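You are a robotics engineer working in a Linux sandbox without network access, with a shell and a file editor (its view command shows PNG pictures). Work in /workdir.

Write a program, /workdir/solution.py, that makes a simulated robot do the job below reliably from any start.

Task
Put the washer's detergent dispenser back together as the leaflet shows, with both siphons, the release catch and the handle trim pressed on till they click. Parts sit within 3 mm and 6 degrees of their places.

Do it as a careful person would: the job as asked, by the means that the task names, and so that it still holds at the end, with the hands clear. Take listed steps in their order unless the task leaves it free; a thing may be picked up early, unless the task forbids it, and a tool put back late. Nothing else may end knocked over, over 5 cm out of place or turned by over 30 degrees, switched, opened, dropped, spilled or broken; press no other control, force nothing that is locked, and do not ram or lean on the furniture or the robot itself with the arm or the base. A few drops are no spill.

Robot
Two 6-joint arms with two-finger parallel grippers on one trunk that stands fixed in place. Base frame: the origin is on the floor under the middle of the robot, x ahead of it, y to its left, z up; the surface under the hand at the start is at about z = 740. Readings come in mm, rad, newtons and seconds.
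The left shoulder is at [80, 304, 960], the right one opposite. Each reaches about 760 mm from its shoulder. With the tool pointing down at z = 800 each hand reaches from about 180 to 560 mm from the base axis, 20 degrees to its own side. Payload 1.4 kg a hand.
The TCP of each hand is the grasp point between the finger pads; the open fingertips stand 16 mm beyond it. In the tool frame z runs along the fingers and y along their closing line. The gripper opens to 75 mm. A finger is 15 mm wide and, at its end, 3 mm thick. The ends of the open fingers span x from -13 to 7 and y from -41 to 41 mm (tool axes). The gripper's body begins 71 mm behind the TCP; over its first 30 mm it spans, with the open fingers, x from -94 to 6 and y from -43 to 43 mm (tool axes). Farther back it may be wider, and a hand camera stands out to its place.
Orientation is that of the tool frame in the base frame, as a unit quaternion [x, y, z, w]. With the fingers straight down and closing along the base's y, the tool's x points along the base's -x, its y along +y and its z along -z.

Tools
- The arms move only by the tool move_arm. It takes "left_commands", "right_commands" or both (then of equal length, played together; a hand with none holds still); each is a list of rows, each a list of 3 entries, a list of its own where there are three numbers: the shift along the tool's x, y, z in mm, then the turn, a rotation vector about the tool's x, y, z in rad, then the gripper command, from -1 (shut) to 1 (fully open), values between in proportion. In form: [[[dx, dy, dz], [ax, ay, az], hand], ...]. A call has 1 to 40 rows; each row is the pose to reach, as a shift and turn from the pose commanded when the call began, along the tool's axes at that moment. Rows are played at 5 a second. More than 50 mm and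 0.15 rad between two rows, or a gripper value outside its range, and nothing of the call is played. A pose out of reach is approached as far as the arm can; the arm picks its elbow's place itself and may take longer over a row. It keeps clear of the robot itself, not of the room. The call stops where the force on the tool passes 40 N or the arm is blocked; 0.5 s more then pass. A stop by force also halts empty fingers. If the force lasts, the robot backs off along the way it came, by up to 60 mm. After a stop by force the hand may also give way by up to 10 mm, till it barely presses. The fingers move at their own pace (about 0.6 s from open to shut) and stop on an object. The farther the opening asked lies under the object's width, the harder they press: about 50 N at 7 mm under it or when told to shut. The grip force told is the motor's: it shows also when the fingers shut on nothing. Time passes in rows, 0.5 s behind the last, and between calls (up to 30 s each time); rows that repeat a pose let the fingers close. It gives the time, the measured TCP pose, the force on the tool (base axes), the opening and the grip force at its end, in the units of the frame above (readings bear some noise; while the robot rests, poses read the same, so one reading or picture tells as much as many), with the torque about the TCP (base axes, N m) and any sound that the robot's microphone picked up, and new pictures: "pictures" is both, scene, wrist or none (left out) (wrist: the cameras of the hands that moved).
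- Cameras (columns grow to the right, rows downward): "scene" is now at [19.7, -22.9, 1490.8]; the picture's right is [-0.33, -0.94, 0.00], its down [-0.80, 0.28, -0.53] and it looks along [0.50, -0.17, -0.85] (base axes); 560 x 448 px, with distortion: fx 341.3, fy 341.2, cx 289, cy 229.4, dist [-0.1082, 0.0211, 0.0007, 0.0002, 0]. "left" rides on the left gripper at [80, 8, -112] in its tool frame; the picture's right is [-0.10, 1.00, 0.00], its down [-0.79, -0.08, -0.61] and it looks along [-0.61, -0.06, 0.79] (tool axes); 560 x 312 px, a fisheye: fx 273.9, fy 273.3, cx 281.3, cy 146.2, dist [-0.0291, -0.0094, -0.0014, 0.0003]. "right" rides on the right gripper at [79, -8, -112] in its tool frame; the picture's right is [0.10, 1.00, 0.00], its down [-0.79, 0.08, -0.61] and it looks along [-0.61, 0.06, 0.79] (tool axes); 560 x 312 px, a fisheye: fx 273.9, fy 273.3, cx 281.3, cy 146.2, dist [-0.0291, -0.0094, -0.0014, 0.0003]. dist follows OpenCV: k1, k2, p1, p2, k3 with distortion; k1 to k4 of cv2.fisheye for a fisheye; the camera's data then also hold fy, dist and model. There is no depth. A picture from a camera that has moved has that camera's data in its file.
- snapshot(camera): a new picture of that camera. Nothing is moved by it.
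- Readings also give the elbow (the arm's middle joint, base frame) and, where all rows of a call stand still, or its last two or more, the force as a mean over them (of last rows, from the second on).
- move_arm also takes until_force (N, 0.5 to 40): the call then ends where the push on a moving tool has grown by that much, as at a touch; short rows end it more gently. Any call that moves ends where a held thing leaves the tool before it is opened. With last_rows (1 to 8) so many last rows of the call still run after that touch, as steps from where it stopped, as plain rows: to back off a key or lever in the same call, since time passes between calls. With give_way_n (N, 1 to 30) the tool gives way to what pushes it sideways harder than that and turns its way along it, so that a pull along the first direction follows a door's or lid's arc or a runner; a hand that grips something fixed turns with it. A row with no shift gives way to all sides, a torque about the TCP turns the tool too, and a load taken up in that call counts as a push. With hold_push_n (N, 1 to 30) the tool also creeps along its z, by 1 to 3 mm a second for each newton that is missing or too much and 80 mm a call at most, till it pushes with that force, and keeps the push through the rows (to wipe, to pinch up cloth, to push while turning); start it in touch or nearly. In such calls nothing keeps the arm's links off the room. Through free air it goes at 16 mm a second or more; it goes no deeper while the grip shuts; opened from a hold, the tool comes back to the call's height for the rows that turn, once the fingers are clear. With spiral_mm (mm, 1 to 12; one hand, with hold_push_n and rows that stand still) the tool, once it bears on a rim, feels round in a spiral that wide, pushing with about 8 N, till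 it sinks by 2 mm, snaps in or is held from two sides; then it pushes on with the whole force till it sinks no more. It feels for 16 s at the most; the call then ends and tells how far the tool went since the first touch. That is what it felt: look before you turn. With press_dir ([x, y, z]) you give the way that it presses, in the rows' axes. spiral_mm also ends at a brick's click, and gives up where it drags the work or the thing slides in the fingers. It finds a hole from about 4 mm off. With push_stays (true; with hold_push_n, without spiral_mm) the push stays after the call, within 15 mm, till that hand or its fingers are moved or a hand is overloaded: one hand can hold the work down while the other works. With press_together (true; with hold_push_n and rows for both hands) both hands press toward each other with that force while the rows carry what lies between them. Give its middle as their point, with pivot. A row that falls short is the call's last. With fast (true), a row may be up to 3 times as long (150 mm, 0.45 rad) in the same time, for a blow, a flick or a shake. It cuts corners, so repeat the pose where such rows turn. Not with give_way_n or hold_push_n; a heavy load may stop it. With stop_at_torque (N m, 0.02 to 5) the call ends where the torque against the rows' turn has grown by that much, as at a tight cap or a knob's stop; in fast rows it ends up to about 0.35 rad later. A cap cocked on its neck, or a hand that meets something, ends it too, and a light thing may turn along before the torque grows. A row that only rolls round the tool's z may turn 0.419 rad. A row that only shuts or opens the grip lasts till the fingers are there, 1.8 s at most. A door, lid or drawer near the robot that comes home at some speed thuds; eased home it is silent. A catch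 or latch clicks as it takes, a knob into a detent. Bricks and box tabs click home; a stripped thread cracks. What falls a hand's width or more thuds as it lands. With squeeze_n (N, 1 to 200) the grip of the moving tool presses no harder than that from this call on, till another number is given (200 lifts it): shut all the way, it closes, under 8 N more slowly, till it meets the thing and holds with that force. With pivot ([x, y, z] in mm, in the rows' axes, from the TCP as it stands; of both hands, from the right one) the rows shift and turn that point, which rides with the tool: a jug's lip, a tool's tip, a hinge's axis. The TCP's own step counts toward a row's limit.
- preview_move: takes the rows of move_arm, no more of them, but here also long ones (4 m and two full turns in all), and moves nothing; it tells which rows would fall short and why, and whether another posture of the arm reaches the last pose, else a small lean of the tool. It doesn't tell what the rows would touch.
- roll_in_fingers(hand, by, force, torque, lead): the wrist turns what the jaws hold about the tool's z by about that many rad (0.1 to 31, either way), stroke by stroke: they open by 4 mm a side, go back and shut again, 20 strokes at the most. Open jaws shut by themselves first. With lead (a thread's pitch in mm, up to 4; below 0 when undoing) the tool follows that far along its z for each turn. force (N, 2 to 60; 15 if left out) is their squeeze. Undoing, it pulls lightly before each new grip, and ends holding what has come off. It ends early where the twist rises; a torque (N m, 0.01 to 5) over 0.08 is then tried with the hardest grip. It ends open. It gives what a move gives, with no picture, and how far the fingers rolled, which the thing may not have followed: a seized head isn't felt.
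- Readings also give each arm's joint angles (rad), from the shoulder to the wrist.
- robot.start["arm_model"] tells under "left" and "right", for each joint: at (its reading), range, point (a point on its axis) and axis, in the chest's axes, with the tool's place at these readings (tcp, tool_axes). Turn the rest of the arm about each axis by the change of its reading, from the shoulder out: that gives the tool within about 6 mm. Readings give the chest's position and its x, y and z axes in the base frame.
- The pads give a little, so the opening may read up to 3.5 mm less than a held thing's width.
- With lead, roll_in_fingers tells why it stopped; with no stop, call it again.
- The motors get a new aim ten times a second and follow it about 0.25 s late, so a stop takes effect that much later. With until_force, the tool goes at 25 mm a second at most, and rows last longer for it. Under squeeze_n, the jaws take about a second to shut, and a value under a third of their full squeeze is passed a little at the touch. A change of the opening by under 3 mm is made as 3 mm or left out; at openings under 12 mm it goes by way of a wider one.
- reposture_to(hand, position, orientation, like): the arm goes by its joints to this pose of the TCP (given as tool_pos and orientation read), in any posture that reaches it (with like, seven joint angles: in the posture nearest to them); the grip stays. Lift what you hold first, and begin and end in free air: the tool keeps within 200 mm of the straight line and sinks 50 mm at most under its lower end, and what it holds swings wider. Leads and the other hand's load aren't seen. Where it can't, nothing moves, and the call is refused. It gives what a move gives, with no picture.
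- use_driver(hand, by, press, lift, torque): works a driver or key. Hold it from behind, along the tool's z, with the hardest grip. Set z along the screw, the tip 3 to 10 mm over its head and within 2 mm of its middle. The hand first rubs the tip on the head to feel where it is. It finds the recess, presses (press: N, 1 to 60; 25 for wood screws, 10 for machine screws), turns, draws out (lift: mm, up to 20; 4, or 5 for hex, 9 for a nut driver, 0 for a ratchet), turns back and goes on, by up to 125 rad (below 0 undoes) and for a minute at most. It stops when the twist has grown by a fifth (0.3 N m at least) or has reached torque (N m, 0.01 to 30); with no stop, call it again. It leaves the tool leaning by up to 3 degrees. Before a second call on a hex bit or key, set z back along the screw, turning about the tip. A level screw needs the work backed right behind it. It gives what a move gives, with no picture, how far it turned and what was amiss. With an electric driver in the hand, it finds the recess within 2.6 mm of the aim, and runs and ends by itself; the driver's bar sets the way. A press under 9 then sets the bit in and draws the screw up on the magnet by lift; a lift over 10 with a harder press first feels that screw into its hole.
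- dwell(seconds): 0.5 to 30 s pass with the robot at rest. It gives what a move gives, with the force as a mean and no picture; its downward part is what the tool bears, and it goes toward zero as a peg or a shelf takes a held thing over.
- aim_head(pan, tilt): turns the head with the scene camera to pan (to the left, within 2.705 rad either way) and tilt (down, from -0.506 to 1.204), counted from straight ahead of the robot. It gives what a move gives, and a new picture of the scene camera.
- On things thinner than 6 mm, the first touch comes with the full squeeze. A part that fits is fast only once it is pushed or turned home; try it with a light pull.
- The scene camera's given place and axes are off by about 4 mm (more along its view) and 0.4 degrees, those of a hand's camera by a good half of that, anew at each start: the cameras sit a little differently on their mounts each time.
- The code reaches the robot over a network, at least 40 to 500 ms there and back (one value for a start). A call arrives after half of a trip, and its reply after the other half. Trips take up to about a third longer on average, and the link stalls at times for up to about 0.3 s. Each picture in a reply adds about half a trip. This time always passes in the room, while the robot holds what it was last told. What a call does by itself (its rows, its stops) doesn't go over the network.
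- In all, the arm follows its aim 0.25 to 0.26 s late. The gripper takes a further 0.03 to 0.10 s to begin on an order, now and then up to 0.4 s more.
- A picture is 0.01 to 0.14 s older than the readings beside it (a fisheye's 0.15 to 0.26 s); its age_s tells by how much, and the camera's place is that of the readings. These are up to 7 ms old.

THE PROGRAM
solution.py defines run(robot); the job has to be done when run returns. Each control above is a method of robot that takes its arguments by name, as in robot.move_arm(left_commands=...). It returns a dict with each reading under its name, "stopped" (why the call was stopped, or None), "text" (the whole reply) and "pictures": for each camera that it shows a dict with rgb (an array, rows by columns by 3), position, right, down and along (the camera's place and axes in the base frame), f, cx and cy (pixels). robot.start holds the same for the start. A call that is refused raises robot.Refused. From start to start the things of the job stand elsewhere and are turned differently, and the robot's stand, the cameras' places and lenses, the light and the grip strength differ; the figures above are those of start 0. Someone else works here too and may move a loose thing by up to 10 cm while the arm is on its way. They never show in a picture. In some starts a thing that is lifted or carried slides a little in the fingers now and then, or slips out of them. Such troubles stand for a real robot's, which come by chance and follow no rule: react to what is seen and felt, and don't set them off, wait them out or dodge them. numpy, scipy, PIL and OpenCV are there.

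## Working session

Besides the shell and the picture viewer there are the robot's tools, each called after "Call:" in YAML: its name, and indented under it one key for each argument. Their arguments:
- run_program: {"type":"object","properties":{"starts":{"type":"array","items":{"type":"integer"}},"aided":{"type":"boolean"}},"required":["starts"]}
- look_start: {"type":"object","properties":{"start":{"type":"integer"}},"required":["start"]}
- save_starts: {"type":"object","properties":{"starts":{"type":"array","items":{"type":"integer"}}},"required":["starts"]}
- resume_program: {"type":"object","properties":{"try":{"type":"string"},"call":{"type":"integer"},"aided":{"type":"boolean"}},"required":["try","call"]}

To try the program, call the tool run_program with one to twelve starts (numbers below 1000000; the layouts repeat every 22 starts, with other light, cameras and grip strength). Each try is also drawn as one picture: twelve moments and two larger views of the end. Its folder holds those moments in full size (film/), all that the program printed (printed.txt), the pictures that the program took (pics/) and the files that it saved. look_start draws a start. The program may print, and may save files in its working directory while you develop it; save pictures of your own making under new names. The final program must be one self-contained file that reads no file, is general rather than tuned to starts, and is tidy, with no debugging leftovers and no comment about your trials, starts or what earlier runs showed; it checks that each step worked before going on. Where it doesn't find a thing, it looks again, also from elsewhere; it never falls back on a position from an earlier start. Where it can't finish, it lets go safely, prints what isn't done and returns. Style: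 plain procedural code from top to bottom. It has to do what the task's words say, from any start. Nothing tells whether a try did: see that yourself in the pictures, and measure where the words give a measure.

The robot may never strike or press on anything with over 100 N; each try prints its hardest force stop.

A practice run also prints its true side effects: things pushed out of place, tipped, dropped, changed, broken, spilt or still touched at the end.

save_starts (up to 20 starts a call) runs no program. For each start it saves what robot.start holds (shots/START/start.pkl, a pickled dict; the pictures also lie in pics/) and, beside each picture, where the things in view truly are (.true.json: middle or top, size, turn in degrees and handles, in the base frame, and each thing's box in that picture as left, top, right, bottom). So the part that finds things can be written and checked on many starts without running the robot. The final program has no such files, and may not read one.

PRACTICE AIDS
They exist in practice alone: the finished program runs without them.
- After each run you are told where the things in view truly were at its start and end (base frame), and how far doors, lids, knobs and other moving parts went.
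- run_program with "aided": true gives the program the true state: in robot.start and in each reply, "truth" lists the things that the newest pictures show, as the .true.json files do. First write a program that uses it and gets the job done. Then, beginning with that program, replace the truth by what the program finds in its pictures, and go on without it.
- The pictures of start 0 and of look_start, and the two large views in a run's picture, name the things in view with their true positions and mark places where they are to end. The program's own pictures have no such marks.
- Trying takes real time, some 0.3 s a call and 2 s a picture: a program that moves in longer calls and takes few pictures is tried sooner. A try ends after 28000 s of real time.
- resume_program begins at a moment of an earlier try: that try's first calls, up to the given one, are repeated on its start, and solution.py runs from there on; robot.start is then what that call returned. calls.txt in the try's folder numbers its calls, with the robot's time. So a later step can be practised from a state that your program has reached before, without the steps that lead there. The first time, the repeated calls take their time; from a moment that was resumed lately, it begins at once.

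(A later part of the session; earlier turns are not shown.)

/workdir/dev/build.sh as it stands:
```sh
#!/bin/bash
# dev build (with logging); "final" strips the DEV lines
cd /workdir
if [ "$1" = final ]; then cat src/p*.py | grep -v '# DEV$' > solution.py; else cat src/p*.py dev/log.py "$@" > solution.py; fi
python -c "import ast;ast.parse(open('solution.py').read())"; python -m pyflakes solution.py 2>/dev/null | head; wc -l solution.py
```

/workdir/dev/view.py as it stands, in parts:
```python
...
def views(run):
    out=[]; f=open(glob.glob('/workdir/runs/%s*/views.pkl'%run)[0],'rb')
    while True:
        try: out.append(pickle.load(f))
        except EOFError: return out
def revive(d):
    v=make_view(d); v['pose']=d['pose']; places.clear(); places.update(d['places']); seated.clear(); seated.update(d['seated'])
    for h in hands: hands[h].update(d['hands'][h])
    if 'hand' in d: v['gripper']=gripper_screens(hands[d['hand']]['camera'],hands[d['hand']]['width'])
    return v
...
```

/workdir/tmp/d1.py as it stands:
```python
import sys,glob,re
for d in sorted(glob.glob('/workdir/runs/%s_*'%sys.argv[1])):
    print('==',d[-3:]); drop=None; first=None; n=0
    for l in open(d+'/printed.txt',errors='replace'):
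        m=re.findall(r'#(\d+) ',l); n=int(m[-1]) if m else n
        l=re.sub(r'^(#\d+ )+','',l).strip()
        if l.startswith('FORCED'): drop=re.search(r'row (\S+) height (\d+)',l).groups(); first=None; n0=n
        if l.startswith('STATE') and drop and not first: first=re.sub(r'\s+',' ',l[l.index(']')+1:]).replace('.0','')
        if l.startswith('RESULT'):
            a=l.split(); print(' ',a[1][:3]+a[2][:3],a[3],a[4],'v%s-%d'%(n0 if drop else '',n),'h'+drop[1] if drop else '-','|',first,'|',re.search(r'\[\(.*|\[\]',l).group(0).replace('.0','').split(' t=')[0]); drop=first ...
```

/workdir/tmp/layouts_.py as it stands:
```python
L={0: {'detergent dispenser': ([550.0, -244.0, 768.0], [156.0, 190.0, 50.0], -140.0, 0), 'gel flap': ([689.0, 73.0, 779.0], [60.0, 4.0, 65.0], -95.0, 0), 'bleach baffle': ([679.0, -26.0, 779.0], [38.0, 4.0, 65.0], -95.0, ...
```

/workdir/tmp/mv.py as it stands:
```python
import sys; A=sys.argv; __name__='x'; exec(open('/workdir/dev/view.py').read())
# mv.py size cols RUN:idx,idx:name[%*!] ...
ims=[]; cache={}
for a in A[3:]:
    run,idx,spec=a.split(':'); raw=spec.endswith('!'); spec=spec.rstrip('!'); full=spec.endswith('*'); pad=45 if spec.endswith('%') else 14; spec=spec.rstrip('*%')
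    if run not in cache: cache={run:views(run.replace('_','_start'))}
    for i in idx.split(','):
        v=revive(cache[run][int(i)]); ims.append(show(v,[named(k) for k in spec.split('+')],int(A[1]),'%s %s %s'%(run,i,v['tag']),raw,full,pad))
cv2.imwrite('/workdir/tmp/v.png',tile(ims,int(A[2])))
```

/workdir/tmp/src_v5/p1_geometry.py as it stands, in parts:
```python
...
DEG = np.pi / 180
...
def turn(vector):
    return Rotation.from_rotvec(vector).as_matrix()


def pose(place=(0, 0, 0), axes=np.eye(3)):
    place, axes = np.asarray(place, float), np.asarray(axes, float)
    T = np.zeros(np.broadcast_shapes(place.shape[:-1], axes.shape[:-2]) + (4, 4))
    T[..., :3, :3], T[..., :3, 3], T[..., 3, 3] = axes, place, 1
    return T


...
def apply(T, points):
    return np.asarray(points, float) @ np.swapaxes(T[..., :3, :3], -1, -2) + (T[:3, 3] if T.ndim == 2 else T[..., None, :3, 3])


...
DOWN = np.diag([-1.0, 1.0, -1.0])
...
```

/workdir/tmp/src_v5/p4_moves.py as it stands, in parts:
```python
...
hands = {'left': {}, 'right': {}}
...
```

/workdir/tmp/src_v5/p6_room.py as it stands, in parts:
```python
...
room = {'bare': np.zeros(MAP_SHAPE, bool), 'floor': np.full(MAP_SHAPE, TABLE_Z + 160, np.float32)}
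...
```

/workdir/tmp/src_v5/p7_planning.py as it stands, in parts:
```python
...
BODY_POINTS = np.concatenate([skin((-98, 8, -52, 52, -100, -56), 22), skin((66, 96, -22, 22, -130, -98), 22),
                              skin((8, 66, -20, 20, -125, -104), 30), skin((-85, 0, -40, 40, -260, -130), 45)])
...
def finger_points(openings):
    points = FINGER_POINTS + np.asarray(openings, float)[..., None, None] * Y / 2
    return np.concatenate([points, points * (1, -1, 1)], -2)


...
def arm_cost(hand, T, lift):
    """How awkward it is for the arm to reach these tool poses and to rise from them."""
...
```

```bash
cd /workdir && d=$(ls -d runs/029*256*); grep -n -i "catch" $d/printed.txt | head -40; python tmp/d1.py 029 | cut -c1-220
```

```text
8:room release catch 1.00 [708.1 -81.9 751. ]
83:inspect release catch right 1.00 [716.  -85.7 750.8] [-0. -0.  1.]
84:#48 mouth release catch 22.0 0.13
85:STATE release catch [716.  -85.7 751. ] [0. 0. 1.] true [([711.0, -89.0, 751.0], 67.0, 0)]
86:plan release catch 10.8 right w30+28 lean 56->50 skew 31 roll 40->-66 m 0.39 0.71 to [295.  90.] up [0. 0. 1.] yaw -60 gap 24
94:inspect release catch right 0.00 [719.7 -84.8 751. ] [-0.  0.  1.]
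95:#54 inspect release catch right 1.00 [718.8 -87.  750.7] [-0.  0.  1.]
96:#55 mouth release catch 22.0 0.05
97:STATE release catch [718.8 -87.  751. ] [0. 0. 1.] true [([712.0, -88.0, 751.0], 69.0, 0)]
98:plan release catch inf NO MOVE
99:RESULT release catch NOMOVE 0 [0. 0. 1.] [([712.0, -88.0, 751.0], 69.0, 0)] t=405
== 243
  blusip READY 1 v35-45 h28 |  [1. 0. 0.] true [([389, 345, 749], 63, 90)] | [([433, 492, 757], -30, 0)]
  relcat READY 0 v52-54 h100 |  [0. 0. 1.] true [([472, 44, 751], 168, 0)] | [([472, 44, 751], 168, 0)]
  hantri READY 0 v59-62 h67 |  [0. 0. 1.] true [([360, 411, 747], -110, 0)] | [([360, 411, 747], -110, 0)]
  sofcov READY 0 v72-75 h92 |  [0. 0. 1.] true [([570, -71, 756], 131, 4)] | [([570, -71, 756], 131, 4)]
  fropan NOMOVE 1 v82-98 h140 |  [ 0. -1. 0.] true [([627, 237, 758], -157, 102)] | [([627, 237, 758], -157, 102)]
  gelfla NOTFOUND 0 v104-117 h99 | None | [([565, 186, 770], -145, 101)]
  relcat NOMOVE 0 v122-124 h99 |  [0. 0. 1.] true [([469, 47, 781], 168, 1)] | [([469, 47, 781], 168, 1)]
  hantri READY 0 v130-132 h86 |  [-0. 0. 1.] true [([360, 411, 747], -110, 0)] | [([360, 411, 747], -110, 0)]
  blebaf READY 1 v142-153 h102 |  [0. 1. 0.] true [([464, 285, 742], -162, 90)] | [([345, 448, 773], -180, 0)]
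== 244
  blusip READY 2 v11-35 h81 |  [1. 0. 0.] true [([309, -15, 749], 26, 89)] | [([343, 90, 757], -121, 0)]
  relcat NOMOVE 0 v40-42 h99 |  [-0. 0. 1.] true [([512, -254, 805], -101, 1)] | [([512, -254, 805], -101, 1)]
  hantri READY 0 v51-53 h103 |  [ 0. -0. 1.] true [([354, -298, 798], 89, 1)] | [([354, -298, 798], 89, 1)]
  sofcov NOMOVE 0 v58-67 h101 |  [0. 0. 1.] true [([449, -325, 804], 93, 9)] | [([449, -325, 804], 93, 9)]
  fropan READY 1 v74-88 h100 |  [0. 0. 1.] true [([640, 49, 776], -67, 0)] | [([340, -44, 776], -61, 0)]
  gelfla NOMOVE 0 v93-99 h102 |  [0. 1. 0.] true [([507, -48, 748], -3, 90)] | [([507, -48, 748], -3, 90)]
  fropan NOMOVE 0 v105-111 h105 |  [ 0. -1. 0.] true [([380, -98, 770], -52, 90)] | [([380, -98, 770], -52, 90)]
  hantri READY 0 v120-123 h180 |  [ 0. -0. 1.] true [([249, -393, 797], 41, 0)] | [([249, -393, 797], 41, 0)]
  blebaf READY 3 v128-157 h77 |  [0. 1. 0.] true [([511, -155, 742], -92, 90)] | [([338, -46, 773], -29, 1)]
== 245
  blusip READY 1 v32-41 h35 |  [1. 0. 0.] true [([381, 376, 749], 4, 90)] | [([300, 133, 757], 26, 0)]
  relcat READY 2 v46-63 h73 |  [0. 1. 0.] true [([431, -241, 749], 83, 90)] | [([300, -316, 751], 149, 0)]
  hantri READY 0 v70-73 h62 |  [0. 0. 1.] true [([634, -354, 747], -98, 180)] | [([634, -354, 747], -98, 180)]
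  sofcov READY 0 v79-82 h77 |  [0. 0. 1.] true [([501, -200, 755], 153, 2)] | [([501, -200, 755], 153, 2)]
  fropan NOTFOUND 3 v89-116 h104 |  [ 0. -1. 0.] true [([436, 113, 765], 160, 89)] | [([436, 106, 766], 160, 74)]
  gelfla NOTFOUND 0 v123-135 h129 | None | [([442, 190, 753], 99, 105)]
  relcat READY 0 v140-144 h77 |  [0. 0. 1.] true [([341, -283, 751], 152, 0)] | [([341, -283, 751], 152, 0)]
  hantri READY 0 v151-153 h70 |  [0. 0. 1.] true [([630, -354, 775], -110, 174)] | [([630, -354, 775], -110, 174)]
  blebaf NOMOVE 0 v159-162 h99 |  [0. 1. 0.] true [([487, 211, 779], -76, 0)] | [([487, 211, 779], -76, 0)]
  relcat READY 0 v167-170 h78 |  [0. 0. 1.] true [([341, -283, 751], 152, 0)] | [([341, -283, 751], 152, 0)]
== 246
  blusip READY 2 v26-42 h37 |  [1. 0. 0.] true [([405, -367, 749], -43, 89)] | [([344, -360, 757], -83, 0)]
  relcat READY 4 v54-90 h98 |  [ 0. 0. -1.] true [([397, 86, 783], 24, 1)] | [([295, 311, 751], 32, 0)]
  hantri READY 0 v95-97 h100 |  [-0. 0. 1.] true [([400, -213, 747], -179, 0)] | [([400, -213, 747], -179, 0)]
  sofcov READY 0 v103-106 h81 |  [0. 0. 1.] true [([521, -89, 756], 143, 0)] | [([521, -89, 756], 143, 0)]
  fropan NOMOVE 4 v113-138 h99 |  [ 0. -1. 0.] true [([345, -182, 754], -16, 90)] | [([345, -182, 754], -16, 90)]
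  gelfla READY 0 v144-146 h99 |  [0. 0. 1.] true [([345, 20, 792], -19, 94)] | [([345, 20, 792], -19, 94)]
  relcat READY 0 v151-154 h101 |  [0. 0. 1.] true [([311, 306, 751], 32, 0)] | [([311, 306, 751], 32, 0)]
  hantri NOMOVE 0 v-177 - | None | [([334, -144, 763], 162, 0)]
  blebaf READY 4 v194-232 h100 |  [0. 1. 0.] true [([447, 214, 748], -138, 90)] | [([302, 131, 773], 150, 0)]
  relcat READY 0 v238-241 h81 |  [0. 0. 1.] true [([367, 162, 751], 7, 0)] | [([367, 162, 751], 7, 0)]
== 247
  blusip READY 2 v32-51 h75 |  [1. 0. 0.] true [([449, 197, 752], -118, 89)] | [([297, 317, 757], 128, 0)]
== 248
  blusip READY 2 v17-42 h100 |  [1. 0. 0.] true [([473, -413, 749], 161, 89)] | [([343, 43, 757], -157, 0)]
  relcat READY 0 v47-52 h100 |  [0. 0. 1.] true [([467, -286, 754], 139, 0)] | [([467, -286, 754], 139, 0)]
  hantri READY 0 v59-62 h44 |  [0. 0. 1.] true [([595, -319, 750], -87, 0)] | [([595, -319, 750], -87, 0)]
  sofcov READY 0 v68-71 h33 |  [0. 0. 1.] true [([508, -555, 753], -134, 0)] | [([508, -555, 753], -134, 0)]
  fropan READY 1 v78-88 h122 |  [ 0. -1. 0.] true [([390, 17, 754], 126, 90)] | [([337, -454, 776], -70, 0)]
  gelfla READY 1 v93-105 h100 |  [0. 1. 0.] true [([200, 13, 742], -34, 90)] | [([386, -2, 773], -120, 1)]
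  relcat NOMOVE 0 v110-115 h99 |  [-0. -1. 0.] true [([359, -218, 756], -120, 91)] | [([359, -218, 756], -120, 91)]
  fropan READY 1 v120-132 h99 |  [ 0. -0.9 0.4] true [([333, -299, 757], -14, 64)] | [([343, -449, 776], -30, 0)]
  hantri READY 0 v137-139 h73 |  [0. 0. 1.] true [([460, -307, 751], -116, 90)] | [([460, -307, 751], -116, 90)]
  blebaf NOMOVE 0 v144-148 h77 |  [0. 1. 0.] true [([442, 16, 746], 165, 92)] | [([442, 16, 746], 165, 92)]
== 250
  blusip READY 2 v33-51 h91 |  [1. 0. 0.] true [([602, -238, 749], -4, 89)] | [([342, -315, 757], 61, 0)]
  relcat READY 0 v56-58 h69 |  [0. 0. 1.] true [([350, -394, 751], 152, 0)] | [([350, -394, 751], 152, 0)]
  hantri READY 0 v64-69 h79 |  [0. 0. 1.] true [([506, -85, 748], 171, 90)] | [([506, -85, 748], 171, 90)]
  sofcov READY 0 v75-81 h101 |  [0. 0. 1.] true [([368, -88, 805], -4, 1)] | [([368, -88, 805], -4, 1)]
  fropan NOMOVE 2 v88-105 h102 |  [ 0. -1. 0.] true [([500, 264, 759], -112, 99)] | [([497, 270, 760], -122, 106)]
  gelfla NOTFOUND 0 v112-130 h83 | None | [([496, 52, 773], 105, 90)]
  relcat READY 1 v135-147 h82 |  [ 0. -1. 0.] true [([510, -194, 749], -117, 90)] | [([387, -446, 751], 119, 0)]
  hantri NOTFOUND 0 v154-164 h104 | None | [([420, 26, 801], -175, 90)]
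  blebaf READY 0 v170-175 h100 |  [-0. 0. 1.] true [([342, 17, 805], -155, 59)] | [([342, 17, 805], -155, 59)]
  relcat READY 1 v182-193 h53 |  [0. 1. 0.] true [([437, -368, 749], 118, 90)] | [([387, -495, 751], -180, 0)]
== 255
  blusip READY 0 v33-36 h79 |  [0. 0. 1.] true [([330, -399, 757], -77, 0)] | [([330, -399, 757], -77, 0)]
  relcat READY 1 v42-53 h37 |  [0. 1. 0.] true [([550, -264, 749], -149, 90)] | [([296, -312, 751], -61, 0)]
  hantri READY 0 v60-64 h106 |  [-0. 0. 1.] true [([373, -18, 798], -8, 1)] | [([373, -18, 798], -8, 1)]
  sofcov READY 0 v71-74 h73 |  [0. 0. 1.] true [([608, -293, 753], -178, 0)] | [([608, -293, 753], -178, 0)]
  fropan READY 0 v81-85 h100 |  [0. 0. 1.] true [([384, 309, 776], 54, 0)] | [([384, 309, 776], 54, 0)]
  gelfla READY 1 v92-106 h99 |  [0. 1. 0.] true [([567, 21, 745], -3, 90)] | [([340, -132, 773], -150, 0)]
  relcat READY 1 v111-121 h74 |  [ 0. -1. 0.] true [([472, -205, 749], 137, 90)] | [([436, -404, 751], -1, 0)]
  fropan READY 6 v126-166 h98 |  [ 0. -1. 0.] true [([412, 290, 754], 61, 90)] | [([387, 447, 776], 180, 0)]
  hantri NOMOVE 0 v-186 - | None | [([394, -15, 798], -2, 1)]
  blebaf NOTFOUND 0 v193-211 h99 | None | [([415, 58, 806], -156, 56)]
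  relcat READY 4 v218-254 h85 |  [ 0. 0. -1.] true [([429, -403, 784], -1, 1)] | [([342, -223, 751], -90, 0)]
== 256
  blusip READY 2 v27-47 h58 |  [1. 0. 0.] true [([494, -149, 749], -43, 89)] | [([432, 0, 757], 88, 0)]
  relcat NOMOVE 0 v-55 - | None | [([712, -88, 751], 69, 0)]
  hantri READY 0 v61-64 h91 |  [0. 0. 1.] true [([466, 130, 750], 151, 4)] | [([466, 130, 750], 151, 4)]
  sofcov READY 0 v70-73 h86 |  [0. 0. 1.] true [([389, 6, 753], 55, 0)] | [([389, 6, 753], 55, 0)]
  fropan READY 1 v78-91 h115 |  [ 0. -1. 0.] true [([293, 81, 754], -65, 90)] | [([340, 175, 776], -61, 0)]
  gelfla NOMOVE 0 v96-99 h82 |  [0. 1. 0.] true [([461, 407, 746], -142, 92)] | [([461, 407, 746], -142, 92)]
  fropan READY 0 v104-106 h103 |  [0. 0. 1.] true [([355, 169, 776], -55, 0)] | [([355, 169, 776], -55, 0)]
  hantri NOMOVE 0 v-121 - | None | [([457, 177, 750], 180, 0)]
  blebaf NOTFOUND 0 v126-140 h99 | None | [([525, 321, 809], -179, 64)]
== 257
  blusip READY 2 v32-48 h99 |  [1. 0. 0.] true [([345, -336, 749], -78, 89)] | [([298, -223, 757], 88, 0)]
  relcat READY 0 v55-58 h73 |  [0. 0. 1.] true [([482, -447, 751], -98, 0)] | [([482, -447, 751], -98, 0)]
  hantri READY 0 v64-67 h94 |  [ 0. -0. 1.] true [([432, -8, 800], 4, 1)] | [([432, -8, 800], 4, 1)]
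  sofcov READY 0 v74-77 h83 |  [0. 0. 1.] true [([489, -149, 755], -10, 2)] | [([489, -149, 755], -10, 2)]
  fropan READY 1 v82-93 h109 |  [ 0. -1. 0.] true [([522, 119, 754], 177, 90)] | [([332, -491, 776], 151, 0)]
  gelfla READY 2 v100-118 h77 |  [0. 1. 0.] true [([459, 106, 745], 19, 90)] | [([299, 268, 773], -180, 1)]
  relcat READY 1 v124-136 h76 |  [-1. 0. 0.] true [([489, -242, 755], 171, 90)] | [([296, -310, 751], 30, 0)]
  fropan NOTFOUND 0 v141-156 h107 | None | [([421, 11, 821], -167, 90)]
  hantri NOMOVE 0 v-157 - | None | [([426, 12, 800], 14, 1)]
  blebaf READY 2 v162-181 h99 |  [0. 1. 0.] true [([406, 191, 745], 7, 93)] | [([301, 181, 773], 0, 0)]
  relcat READY 0 v188-190 h87 |  [0. 0. 1.] true [([437, -109, 753], -180, 16)] | [([437, -109, 753], -180, 16)]
```

```bash
cd /workdir && d=$(ls -d runs/029*256*); sed -n 83,99p $d/printed.txt | cut -c1-260; cat tmp/q4.py | head -30; grep -n "stopped" runs/029*/printed.txt | cut -c1-260
```

```text
inspect release catch right 1.00 [716.  -85.7 750.8] [-0. -0.  1.]
#48 mouth release catch 22.0 0.13
STATE release catch [716.  -85.7 751. ] [0. 0. 1.] true [([711.0, -89.0, 751.0], 67.0, 0)]
plan release catch 10.8 right w30+28 lean 56->50 skew 31 roll 40->-66 m 0.39 0.71 to [295.  90.] up [0. 0. 1.] yaw -60 gap 24
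  pick 0.96 [ 17.5 -17.4  44.6][ 0.5 -0.4  0.8] anchor [ 2.  -0.4  1. ]
#49   pick 0.74 [ 3.1  1.8 18.7][ 0.6 -0.5  0.3] anchor [3.7 0.9 3.6]
#50   pick 0.00 [-17.1  15.4  -7.4][-1.3 -2.   0.1] anchor [3.7 0.9 3.6]
#51    >> stops so far: 1 | stopped in row 11 (right hand): the arm was blocked; the commanded pose is now the measured one [ 7.3  1.3 -1.1] t=375
  pick 0.24 [ 17.6 -12.3   4.5][ 1.2  2.  -0.5] anchor [3.7 0.9 3.6]
#52   pick 0.17 [-3.4  3.9  0.3][-0.4 -0.6  0.3] anchor [3.7 0.9 3.6]
#53   shut 0.0 [-0.  -0.   1.7][-0.  -3.1  0. ]
inspect release catch right 0.00 [719.7 -84.8 751. ] [-0.  0.  1.]
#54 inspect release catch right 1.00 [718.8 -87.  750.7] [-0.  0.  1.]
#55 mouth release catch 22.0 0.05
STATE release catch [718.8 -87.  751. ] [0. 0. 1.] true [([712.0, -88.0, 751.0], 69.0, 0)]
plan release catch inf NO MOVE
RESULT release catch NOMOVE 0 [0. 0. 1.] [([712.0, -88.0, 751.0], 69.0, 0)] t=405
import sys; A=sys.argv; __name__='x'; exec(open('/workdir/dev/view.py').read())
for d in sorted(glob.glob('/workdir/runs/02[2-9]_*/views.pkl')+glob.glob('/workdir/runs/0[3-9]*/views.pkl')):
    run=d.split('/')[-2]
    if len(A)>1 and not run.startswith(A[1]): continue
    V=views(run); last={}; touched=set()
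    for i,x in enumerate(V):
        for h in x['hands'].values():
            if h['load']: touched.add(h['load'])
        for t in x['truth']:
            n=t['name'].replace('detergent ','').replace('slotted ',''); c=np.array(t['centre'])
            if n in last and n not in touched and np.linalg.norm(c-last[n])>12:
                r=lambda c:min(np.linalg.norm((c-arm_base(h))[:2]) for h in hands)
                print(run,i,x['tag'],n,last[n],c,'moved %.0f radial %.0f->%.0f'%(np.linalg.norm(c-last[n]),r(last[n]),r(c)))
            last[n]=c
runs/029_start246/printed.txt:138:#76    >> stops so far: 1, the hardest at 40 N | stopped in row 3 (left hand): the force on the tool passed its limit at 40 N (the readings are from after the stop); the commanded pose is now the measured one [-1.2  0.8  2. ] 
runs/029_start246/printed.txt:369:#211    >> stops so far: 1, the hardest at 40 N | stopped in row 6 (left hand): the held thing left the tool; the commanded pose is now the measured one [ 0.  -0.8  0.5] t=1577
runs/029_start255/printed.txt:306:#175    >> stops so far: 1, the hardest at 40 N | stopped in row 1 (left hand): the force on the tool passed its limit at 40 N (the readings are from after the stop); the commanded pose is now the measured one [-0.1 -1.4  0.3]
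runs/029_start256/printed.txt:90:#51    >> stops so far: 1 | stopped in row 11 (right hand): the arm was blocked; the commanded pose is now the measured one [ 7.3  1.3 -1.1] t=375
runs/029_start257/printed.txt:71:#39    >> stopped in row 8 (right hand): the held thing left the tool; the commanded pose is now the measured one [ 0.1 -0.5  0.2] t=364
```

```bash
cd /workdir && cat tmp/layouts_.py | cut -c1-400 | head -40; cat tmp/w4.py; cat dev/view.py
```

```text
L={0: {'detergent dispenser': ([550.0, -244.0, 768.0], [156.0, 190.0, 50.0], -140.0, 0), 'gel flap': ([689.0, 73.0, 779.0], [60.0, 4.0, 65.0], -95.0, 0), 'bleach baffle': ([679.0, -26.0, 779.0], [38.0, 4.0, 65.0], -95.0, 0), 'softener cover': ([267.0, -254.0, 753.0], [49.0, 90.0, 26.0], -50.0, 0), 'front panel': ([414.0, -39.0, 776.0], [190.0, 29.0, 73.0], -84.0, 0), 'blue siphon': ([322.0, -203.0
import sys,time,zlib; A=sys.argv; __name__='x'; exec(open('/workdir/dev/view.py').read())
V=views('029_start256'); n='release catch'
for i in (48,49,50,51,52,53):
    v=revive(V[i]); set_screens(v,n); v['screens']=v['gripper']
    T0=resting(n,Z,67*DEG,(711,-89)); T,f,_=best_fit(v,n,[T0],pose(T0[:3,3]),60,15,2)
    print(i,'%.2f'%f,'seen-true',(T-T0)[:3,3],'age',v.get('age_s'),'t',V[i]['time'],[t['centre'] for t in V[i]['truth'] if t['name']==n])
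f=open('/workdir/runs/029_start256/calls.pkl','rb')
while True:
    try: c=pickle.load(f)
    except EOFError: break
    if V[48]['time']<c['time']<V[53]['time']+3: print('%.1f'%c['time'],c['read'][:3,3],c['aim'][:3,3],c['force'],joints_for('right',c['read'])[0],joints_for('right',c['aim'])[0])
"""view.py RUN size cols idx[:name[+name]][r]...   r = raw (no overlay); name 'full' = whole picture"""
exec(open('/workdir/dev/off.py').read())
def views(run):
    out=[]; f=open(glob.glob('/workdir/runs/%s*/views.pkl'%run)[0],'rb')
    while True:
        try: out.append(pickle.load(f))
        except EOFError: return out
def revive(d):
    v=make_view(d); v['pose']=d['pose']; places.clear(); places.update(d['places']); seated.clear(); seated.update(d['seated'])
    for h in hands: hands[h].update(d['hands'][h])
    if 'hand' in d: v['gripper']=gripper_screens(hands[d['hand']]['camera'],hands[d['hand']]['width'])
    return v
def named(k): return [n for n in SHAPE if k in n][0]
def show(v,names,size,label,raw=False,full=False,pad=14):
    px=[]
    for n in names:
        set_screens(v,n); px.append(outline(v,n,inv(v['pose'])@places[n])[1:4:2])
    c=project(v,apply(inv(v['pose'])@places[names[0]],SHAPE[names[0]]['corners'])); W=np.array(v['rgb'].shape[1::-1])
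    lo=np.clip(c.min(0)-pad,0,W-20).astype(int); hi=np.clip(c.max(0)+pad,lo+20,W).astype(int)
    if full: lo,hi=np.array([0,0]),W
    sc=min(size/(hi-lo).max(),7)
    im=(255*(v['rgb'][lo[1]:hi[1],lo[0]:hi[0],::-1]/255.)**.65).astype(np.uint8); im=cv2.resize(im,None,fx=sc,fy=sc,interpolation=cv2.INTER_CUBIC)
    for p,b in px*(not raw):
        for u,k in zip(((p-lo+.5)*sc-.5).round().astype(int),b):
            if 0<=u[0]<im.shape[1] and 0<=u[1]<im.shape[0]: im[u[1],u[0]]=(0,255,255) if k else (255,255,0)
    if v['model']=='fisheye': im=im[::-1,::-1].copy()
    cv2.putText(im,label,(2,12),0,.45,(0,255,255),1); return im
if __name__=='__main__':
    V=views(sys.argv[1]); ims=[]
    for a in sys.argv[4:]:
        idx,spec=a.split(':'); raw=spec.endswith('!'); spec=spec.rstrip('!'); full=spec.endswith('*'); pad=45 if spec.endswith('%') else 14; spec=spec.rstrip('*%')
        for i in idx.split(','):
            v=revive(V[int(i)]); ims.append(show(v,[named(k) for k in spec.split('+')],int(sys.argv[2]),'%s %s'%(i,v['tag']),raw,full,pad))
    cv2.imwrite('/workdir/tmp/v.png',tile(ims,int(sys.argv[3])))
```

```bash
cd /workdir && python tmp/w4.py; sed -n 128,142p runs/029_start246/printed.txt | cut -c1-200; sed -n 298,310p runs/029_start255/printed.txt | cut -c1-200; python - <<'E'
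exec(open('tmp/layouts_.py').read())
import numpy as np
for k in L:
    far=[(n[:9],v[0][:2],int(min(np.hypot(v[0][0]-60,v[0][1]-s*300) for s in (1,-1)))) for n,v in L[k].items() if min(np.hypot(v[0][0]-60,v[0][1]-s*300) for s in (1,-1))>590 and 'leaf' not in n and 'rest' not in n]
    print(k,far)
E
```

```text
48 1.00 seen-true [ 5.81  4.17 -1.3 ] age 0.247 t 355.3 [[711.0, -89.0, 751.0]]
49 0.98 seen-true [10.44  2.69 -0.32] age 0.248 t 368.1 [[711.0, -89.0, 751.0]]
50 0.80 seen-true [14.05  3.82  2.34] age 0.228 t 369.9 [[711.0, -89.0, 751.0]]
51 0.83 seen-true [ -9.38  -3.16 -39.32] age 0.241 t 371.2 [[712.0, -88.0, 751.0]]
52 0.32 seen-true [ 2.53 13.16 -5.36] age 0.241 t 374.7 [[712.0, -88.0, 751.0]]
53 0.63 seen-true [12.78 17.72  5.1 ] age 0.242 t 378.3 [[712.0, -88.0, 751.0]]
368.1 [691.4 -96.2 785.3] [692.   -98.69 782.9 ] [-10.1, -3.9, 1.9] [0.29 1.21 0.93 0.16 1.64 0.69] [0.28 1.21 0.93 0.16 1.65 0.7 ]
369.9 [701.9 -99.5 754.1] [ 703.27 -100.19  751.86] [2.5, -0.1, 0.3] [0.28 1.33 0.81 0.17 1.65 0.7 ] [0.28 1.34 0.8  0.17 1.65 0.71]
371.2 [707.8 -97.3 720.1] [715.55 -94.8  738.32] [9.1, 2.5, -3.0] [0.28 1.53 0.51 0.31 1.66 0.71] [0.29 1.49 0.55 0.27 1.67 0.72]
374.7 [724.  -93.2 752.2] [724.82 -90.94 760.32] [7.3, 1.3, -1.1] [0.29 1.52 0.44 0.32 1.67 0.71] [0.29 1.48 0.5  0.28 1.68 0.72]
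378.3 [713.2 -95.4 738.2] [713.58 -94.4  735.99] [-5.4, -1.4, 0.3] [0.29 1.49 0.54 0.29 1.67 0.71] [0.29 1.51 0.51 0.3  1.67 0.71]
380.6 [714.1 -95.  736.3] [713.58 -94.4  735.99] [-1.2, -0.5, 0.3] [0.29 1.5  0.52 0.29 1.67 0.71] [0.29 1.51 0.51 0.3  1.67 0.71]
#72 mouth release catch 0.0 0.58
   >> left hand out of reach, approached as far as the arm can: row 13 (row 13: the arm would meet the robot's body; short by 6.0 mm and 0.087 rad) [ 0.9 -0.6  0.2] t=555
inspect release catch left 1.00 [241.7 245.8 749.5] [-0. -1.  0.]
#73 mouth release catch 22.0 0.43
inspect release catch left 1.00 [239.5 243.4 749.5] [-0. -1. -0.]
#74 mouth release catch 22.0 0.20
STATE release catch [239.5 243.4 749.5] [ 0. -1.  0.] true [([242.0, 242.0, 749.0], -9.0, 90)]
plan release catch 5.8 left w30+24 lean 0->0 skew 0 roll -69->7 m 0.39 0.75 to [440. 456.] up [ 0. -1.  0.] yaw 120 gap 24
  pick 1.00 [ 4.4 -0.5 50.1][-0.1  0.4  1.2] anchor [ 0.4  2.4 -0.4]
#75   pick 0.92 [-0.5 -0.9 18.6][ 0.  -0.3  0.4] anchor [-1.1  2.   0. ]
#76    >> stops so far: 1, the hardest at 40 N | stopped in row 3 (left hand): the force on the tool passed its limit at 40 N (the readings are from after the stop); the commanded pose is now the meas
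  pick 0.87 [-1.7 -0.8  5.5][-0.2 -0.2 -0.1] anchor [-2.6  0.8  0.5]
#77   pick 0.87 [ 2.5 -1.7  3.6][ 0.1 -0.  -0.8] anchor [-1.5  1.4  0.3]
#78   pick 0.79 [0.5 0.2 3.5][ 0.2 -0.1  0.2] anchor [-1.4  1.7  0.1]
#79   shut 29.3 [0.2 0.  3.5][ 0.  -0.2 -0. ]
#169 inspect handle trim left 0.86 [326.5  82.  745. ] [-0.  0.  1.]
#170 STATE handle trim [326.5  82.  745. ] [-0.  0.  1.] true [([373.0, -18.0, 798.0], -8.0, 1)]
plan handle trim 4.6 left w16+18 lean 19->1 skew 19 roll -39->21 m 0.90 0.61 to SEAT up [-0.  0.  1.] yaw -90 gap 9
  pick 0.95 [ 0.1 -6.3 50.2][0.2 0.3 0.7] anchor [ 3.5 -0.7  0.4]
#171   pick 1.00 [-1.4 -2.7 17.9][-0.2 -0.2 -0.2] anchor [ 3.7 -0.3  0.3]
#172   pick 0.97 [-0.4  0.1  4.8][-0.  -0.4 -0. ] anchor [ 4.  -0.2  0.4]
#173   pick 0.74 [-0.4 -5.8  2.3][0.7 0.2 0.2] anchor [ 3.1 -0.9  0.3]
#174   pick 0.69 [-0.1 -5.7  2.3][ 1.  -0.3 -0.2] anchor [ 2.5 -1.   0.3]
#175    >> stops so far: 1, the hardest at 40 N | stopped in row 1 (left hand): the force on the tool passed its limit at 40 N (the readings are from after the stop); the commanded pose is now the mea
  shut 23.2 [-2.1 -0.   4.6][-0.  -0.8  0. ]
inspect handle trim left 0.74 [325.8  77.5 747.1] [-0.  0.  1.]
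#176 STATE handle trim [325.8  77.5 747. ] [0. 0. 1.] true [([375.0, -24.0, 798.0], -13.0, 1)]
plan handle trim 3.0 left w16+27 lean 10->1 skew 15 roll -31->20 m 1.06 0.60 to SEAT up [ 0. -0.  1.] yaw 88 gap 9
0 [('gel flap', [689.0, 73.0], 668), ('bleach ba', [679.0, -26.0], 676)]
1 [('detergent', [655.0, 49.0], 645), ('front pan', [672.0, 364.0], 615), ('drying ma', [645.0, 48.0], 636)]
2 [('front pan', [656.0, 53.0], 645), ('green sip', [610.0, -553.0], 605)]
3 [('detergent', [607.0, -45.0], 603), ('handle tr', [699.0, -233.0], 642), ('drying ma', [597.0, -45.0], 594)]
4 [('detergent', [582.0, -5.0], 599)]
5 [('handle tr', [665.0, -159.0], 621)]
6 [('softener ', [619.0, -668.0], 669), ('front pan', [621.0, 105.0], 593)]
7 [('handle tr', [669.0, -241.0], 611)]
8 []
9 [('detergent', [639.0, -108.0], 610), ('front pan', [646.0, 181.0], 597), ('drying ma', [629.0, -108.0], 600)]
10 []
11 [('detergent', [616.0, 58.0], 606), ('softener ', [722.0, -229.0], 665), ('drying ma', [607.0, 60.0], 597)]
12 [('front pan', [640.0, 479.0], 606), ('handle tr', [606.0, -16.0], 615)]
13 [('detergent', [596.0, -6.0], 611), ('release c', [694.0, -168.0], 647), ('drying ma', [586.0, -6.0], 602)]
14 [('softener ', [654.0, 10.0], 661), ('release c', [711.0, -89.0], 684)]
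15 [('release c', [712.0, -226.0], 656)]
16 []
17 [('gel flap', [763.0, 135.0], 722), ('bleach ba', [695.0, 62.0], 678)]
18 [('gel flap', [732.0, 12.0], 731), ('bleach ba', [666.0, -63.0], 650), ('front pan', [623.0, 118.0], 591)]
19 [('softener ', [659.0, -216.0], 604)]
20 []
21 [('front pan', [643.0, 541.0], 630), ('handle tr', [627.0, -76.0], 609)]
```

```bash
cd /workdir && dev/build.sh && cat dev/off.py && python tmp/q4.py | cut -c1-170 | tail -40; cat > tmp/r1.py <<'E'
import sys,zlib; A=sys.argv; __name__='x'; exec(open('/workdir/dev/view.py').read())
V=views('029_start256'); v=revive(V[55]); room.update(pickle.loads(zlib.decompress(V[55]['room'])))
print(hands['right']['drift'][:6]/DEG,hands['right']['drift'][6:])
hand='right'; az=np.arctan2(211,651)
G=np.array([(l,s,r) for l in np.arange(30,80,2.5) for s in np.arange(-40,41,5) for r in np.arange(-115,116,5)])*DEG
R=turn(Z*az)@turn(-Y*G[:,:1])@turn(X*G[:,1:2])@DOWN@turn(Z*G[:,2:])
for tipz in (748,755,762):
  for clr in (6,2):
    for tilt in (3,15,30,90):
        best=None
        for rad in np.arange(760,640,-2.):
            T=pose(np.array([60+rad*np.cos(az),-300+rad*np.sin(az),tipz])-R[:,:,2]*16,R)
            ok=(apply(T,BODY_POINTS)[...,2].min(1)>740+clr)&(np.abs(T[:,2,1])<np.sin(tilt*DEG))&(apply(T,finger_points(50))[...,2].min(1)>741)
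            ok[ok]=np.isfinite(arm_cost(hand,T[ok],0))
            if ok.any(): best=(rad,G[ok][0]/DEG); break
        print(tipz,clr,tilt,best)
E
python tmp/r1.py
```

```text
1903 solution.py
import glob,json,pickle,time,sys
for _f in sorted(glob.glob('/workdir/src/p*.py')): exec(compile(open(_f).read(),_f,'exec'))
exec(open('/workdir/dev/log.py').read())
np.set_printoptions(precision=2,suppress=True,linewidth=170)
def load(f):
    p=json.load(open(f[:-4]+'.json')); p['rgb']=cv2.imread(f)[...,::-1].copy(); p['file']=f; return p
def tile(ims,cols):
    H=max(i.shape[0] for i in ims); W=max(i.shape[1] for i in ims)
    ims=[np.pad(i,((0,H-i.shape[0]),(0,W-i.shape[1]),(0,0))) for i in ims]
    while len(ims)%cols: ims.append(np.zeros_like(ims[0]))
    return np.vstack([np.hstack(ims[i:i+cols]) for i in range(0,len(ims),cols)])
def overlay(view,items,size=330,label='',full=False):
    px=[outline(view,n,T)[1:4:2] for n,T in items]; allp=np.vstack([p[0] for p in px]+[np.zeros((0,2))])
    if len(allp)==0 or full: allp=np.array([[0,0],view['rgb'].shape[1::-1]])
    lo=np.maximum(allp.min(0)-12,0).astype(int); hi=np.minimum(allp.max(0)+12,view['rgb'].shape[1::-1]).astype(int)
    sc=min(size/(hi-lo).max(),6)
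    im=(255*(view['rgb'][lo[1]:hi[1],lo[0]:hi[0],::-1]/255.)**.7).astype(np.uint8)
    im=cv2.resize(im,None,fx=sc,fy=sc,interpolation=cv2.INTER_CUBIC)
    for p,b in px:
        for u,k in zip(((p-lo+.5)*sc-.5).round().astype(int),b):
            if 0<=u[0]<im.shape[1] and 0<=u[1]<im.shape[0]: im[u[1],u[0]]=(0,255,255) if k else (255,255,0)
    if view['model']=='fisheye': im=im[::-1,::-1].copy()
    cv2.putText(im,label,(2,11),0,.38,(0,255,255),1); return im
def ortho(p,Tc,o,a,b,ra,rb,sc=5,grid=10,gamma=.7):
    A=np.arange(ra[0],ra[1],1/sc); B=np.arange(rb[1],rb[0],-1/sc)
    P=np.array(o,float)+A[None,:,None]*np.array(a,float)+B[:,None,None]*np.array(b,float)
    uv=project(p,apply(Tc,P)).astype(np.float32)
    im=cv2.remap(p['rgb'][...,::-1].copy(),uv,None,cv2.INTER_CUBIC); im=(255*(im/255.)**gamma).astype(np.uint8)
    for x in np.arange(np.ceil(ra[0]/grid)*grid,ra[1],grid):
        U=int(round((x-ra[0])*sc)); cv2.putText(im,'%d'%x,(U-8,10),0,.35,(0,255,255),1)
        for y in np.arange(np.ceil(rb[0]/grid)*grid,rb[1],grid):
            V=int(round((rb[1]-y)*sc)); cv2.circle(im,(U,V),1,(0,255,255),-1); cv2.putText(im,'%d'%y,(0,V+4),0,.35,(0,255,255),1)
    return im
def true_pose(t):
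    n=t['name'].replace('detergent ',''); R=turn(Z*t['yaw']*DEG)
    return pose(np.array(t['centre'])-R@SHAPE[n]['middle'],R)
022_start16 109 pick softener cover [ 349. -266.  753.] [ 322. -255.  753.] moved 29 radial 291->266
022_start16 111 pick softener cover [ 322. -255.  753.] [ 298. -252.  753.] moved 24 radial 266->243
022_start16 113 pick softener cover [ 298. -252.  753.] [ 275. -250.  753.] moved 23 radial 243->221
022_start16 115 pick softener cover [ 275. -250.  753.] [ 251. -249.  753.] moved 24 radial 221->198
022_start16 117 pick softener cover [ 251. -249.  753.] [ 226. -249.  753.] moved 25 radial 198->174
027_start202 7 pick handle trim [ 407. -167.  747.] [ 389. -246.  747.] moved 81 radial 372->333
027_start213 96 pick release catch [ 712. -226.  751.] [ 771. -253.  751.] moved 65 radial 656->713
028_start227 16 inspect blue siphon [380.  10. 749.] [393.  17. 749.] moved 15 radial 432->437
028_start227 18 pick green siphon [364.  78. 749.] [314.  50. 749.] moved 57 radial 376->356
028_start230 6 inspect blue siphon [369.  13. 749.] [397.  82. 749.] moved 74 radial 422->401
028_start231 172 inspect handle trim [ 563. -149.  747.] [ 568. -204.  747.] moved 55 radial 525->517
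028_start234 30 pick handle trim [477.  64. 747.] [381.  56. 747.] moved 96 radial 479->403
028_start236 57 inspect green siphon [ 557. -394.  749.] [ 551. -333.  749.] moved 61 radial 506->492
028_start238 28 put green siphon [ 390. -332.  749.] [ 460. -329.  749.] moved 70 radial 332->401
028_start241 6 inspect blue siphon [382. 100. 749.] [316.  70. 749.] moved 72 radial 379->344
029_start243 6 inspect blue siphon [459. 174. 749.] [521. 197. 749.] moved 66 radial 418->472
029_start244 119 lifted dispenser [ 430. -264.  767.] [ 410. -264.  775.] moved 22 radial 372->352
029_start244 120 ins dispenser [ 410. -264.  775.] [ 406. -244.  854.] moved 82 radial 352->351
029_start244 121 survey dispenser [ 406. -244.  854.] [ 327. -445.  765.] moved 234 radial 351->304
029_start245 12 pick blue siphon [402.  -3. 749.] [371.  58. 749.] moved 68 radial 453->394
029_start245 80 put green siphon [ 462. -192.  749.] [ 449. -181.  749.] moved 17 radial 416->407
029_start245 90 put bleach baffle [462. 156. 779.] [479. 212. 779.] moved 59 radial 427->428
029_start246 187 unseen bleach baffle [450. 179. 779.] [414. 173. 779.] moved 36 radial 408->376
029_start246 187 unseen rest [480. 233. 750.] [458. 226. 750.] moved 23 radial 425->405
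029_start248 18 put green siphon [ 465. -426.  749.] [ 423. -481.  749.] moved 69 radial 424->406
029_start248 144 lifted rest [519.  47. 750.] [533.  31. 750.] moved 21 radial 524->544
[ 0.36 -1.54 -1.81 -4.64  0.9   0.51] [-33.31  -2.32 -13.23]
748 6 3 (np.float64(664.0), array([50., -5.,  5.]))
748 6 15 (np.float64(664.0), array([50., -5.,  5.]))
748 6 30 (np.float64(664.0), array([50., -5.,  5.]))
748 6 90 (np.float64(664.0), array([50., -5.,  5.]))
748 2 3 (np.float64(664.0), array([ 50., -10.,  10.]))
748 2 15 (np.float64(664.0), array([ 50., -10.,  10.]))
748 2 30 (np.float64(664.0), array([ 50., -10.,  10.]))
748 2 90 (np.float64(664.0), array([ 50., -10.,  10.]))
755 6 3 (np.float64(674.0), array([52.5, -5. ,  5. ]))
755 6 15 (np.float64(674.0), array([52.5, -5. ,  5. ]))
755 6 30 (np.float64(676.0), array([52.5, -5. , 25. ]))
755 6 90 (np.float64(676.0), array([52.5, -5. , 25. ]))
755 2 3 (np.float64(674.0), array([52.5, -5. ,  5. ]))
755 2 15 (np.float64(676.0), array([ 52.5, -10. ,  25. ]))
755 2 30 (np.float64(678.0), array([ 52.5, -10. ,  30. ]))
755 2 90 (np.float64(678.0), array([ 52.5, -10. ,  30. ]))
762 6 3 (np.float64(682.0), array([55., -5.,  5.]))
762 6 15 (np.float64(684.0), array([55., -5., 20.]))
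762 6 30 (np.float64(694.0), array([ 57.5,   0. , -35. ]))
762 6 90 (np.float64(708.0), array([ 50., -10., 115.]))
762 2 3 (np.float64(690.0), array([57.5,  0. ,  0. ]))
762 2 15 (np.float64(690.0), array([57.5,  0. ,  0. ]))
762 2 30 (np.float64(698.0), array([ 57.5, -15. ,  45. ]))
762 2 90 (np.float64(708.0), array([ 50., -10., 115.]))
```

```bash
cd /workdir && python dev/sum.py 027 | cut -c1-200; python dev/sum.py 028 | cut -c1-200; grep -n -A12 "plan release catch" runs/027_start213/printed.txt | cut -c1-170 | head -40
```

```text
198 L0 bls:1@16 grs:1@18 soc:1 rec:1@17 NOMOVE Not fitted: gel flap, bleach t=653
199 L1 bls:1@22 pop grs:1@20 soc:6 rec:4@13 gef:1 blb:1 frp:1 hat:1@16 The dispenser is together. t=1080
200 L2 bls:1@19 grs:1@11 soc:2 rec:5@16 gef:1 blb:1 frp:1 NOMOVE Not fitted: handle trim t=824
202 L4 bls:1@15 grs:1@13 soc:1 rec:1@16 gef:1 blb:1 frp:1 hat:10@17 The dispenser is together. t=1008
203 L5 BACK(3) BACK(5) bls:1@23 grs:2@15 soc:1 rec:3@18 gef:1 blb:1 Not fitted: front panel, han t=1527
204 L6 bls:1@13 grs:1@18 soc:6 rec:1@16 gef:1 blb:1 STOP LOST frp:1 hat:2@18 The dispenser is together. t=1037
206 L8 bls:1@15 grs:1@15 soc:1 rec:2@17 gef:1 blb:1 frp:1 hat:4@10 The dispenser is together. t=914
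211 L13 pop bls:1@21 pop grs:1@16 soc:1 rec:2@18 gef:1 blb:1 frp:1 hat:1@16 BACK(8) gef:1 blb:1 Not fitted: front panel t=1500
212 L14
213 L15 bls:1@17 STOP BACK(0) LOST pop grs:1@19 soc:3 NOMOVE Not fitted: release catch, g t=640
215 L17 bls:1@12 grs:1@17 soc:1 rec:1@16 gef:1 NOMOVE blb:1 frp:1 hat:11@21 The dispenser is together. t=1281
216 L18 bls:1@14 grs:1@20 soc:1 rec:6@15 NOMOVE Not fitted: gel flap, bleach t=707
220 L0 slid bls:1@17 grs:1@18 soc:2 rec:6@18 slid gef:1 blb:1 frp:1 hat:17@18 The dispenser is together. t=1607
223 L3 bls:1@14 grs:1@20 soc:2 rec:1@18 gef:1 blb:1 frp:1 hat:1@16 The dispenser is together. t=947
227 L7 bls:1@14 rch grs:1@11 slid soc:1 rec:2@14 gef:1 blb:1 frp:1 hat:3@12 The dispenser is together. t=1502
229 L9 bls:1@14 grs:1@13 soc:3 rec:1@16 gef:1 blb:1 frp:1 hat:1@16 The dispenser is together. t=1157
230 L10 slid slid bls:1@15 slid grs:1@16 slid soc:4 rec:2@17 gef:1 blb:1 frp:2 hat:3@19 The dispenser is together. t=970
231 L11 bls:1@14 rch rch grs:1@13 soc:1 STOP BACK(0) LOST rec:3@18 gef:3 blb:1 slid frp:1 hat:2@19 The dispenser is together. t=1151
232 L12 bls:1@17 grs:1@15 soc:5 rec:1@17 gef:1 slid blb:1 STOP BACK(0) LOST rch slid frp:2 hat:1@13 The dispenser is together. t=954
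234 L14 Not fitted: blue siphon, gre t=1672
236 L16 bls:1@19 slid grs:1@14 soc:2 rec:1@16 gef:1 slid blb:1 frp:1 hat:6@16 The dispenser is together. t=985
238 L18 STOP LOST bls:1@18 slid grs:1@15 soc:6 rec:3@16 NOMOVE slid gef:1 rch rch blb:1 STOP frp:1 hat:1@19 The dispenser is together. t=1315
239 L19 slid bls:1@14 grs:1@14 soc:6 rec:3@16 gef:1 blb:1 BACK(3) frp:1 slid hat:4@17 The dispenser is together. t=1113
241 L21 bls:1@13 grs:1@11 soc:1 rec:2@16 gef:1 blb:1 frp:1 hat:1@20 The dispenser is together. t=921
164:#95 plan release catch 4.6 right w30+24 lean 40->40 skew 0 roll -18->-60 m -0.02 0.80 to [ 385. -450.] up [0. 0. 1.] yaw 30 gap 24
165-  pick 0.00 [20.3 -0.8 47. ][-0.1  0.1  0.4] anchor [0. 0. 0.]
166-#96 inspect release catch right 1.00 [ 772.8 -254.2  750.7] [ 0. -0.  1.]
167-#97 inspect release catch right 1.00 [ 773.1 -257.5  750.6] [-0.  0.  1.]
168:#98 plan release catch inf NO MOVE
169-work pose: stay 14.7 move 15.3 there 13.8
170-Not fitted: release catch, gel flap, bleach baffle, front panel, handle trim
171-t=640 
172-......................................................................................................................................................................
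```

```bash
cd /workdir && python tmp/mv.py 420 4 029_256:49,50,52,53:catch* 029_246:75,76,77:catch* 029_255:175:trim*
```

```text
(no output)
```

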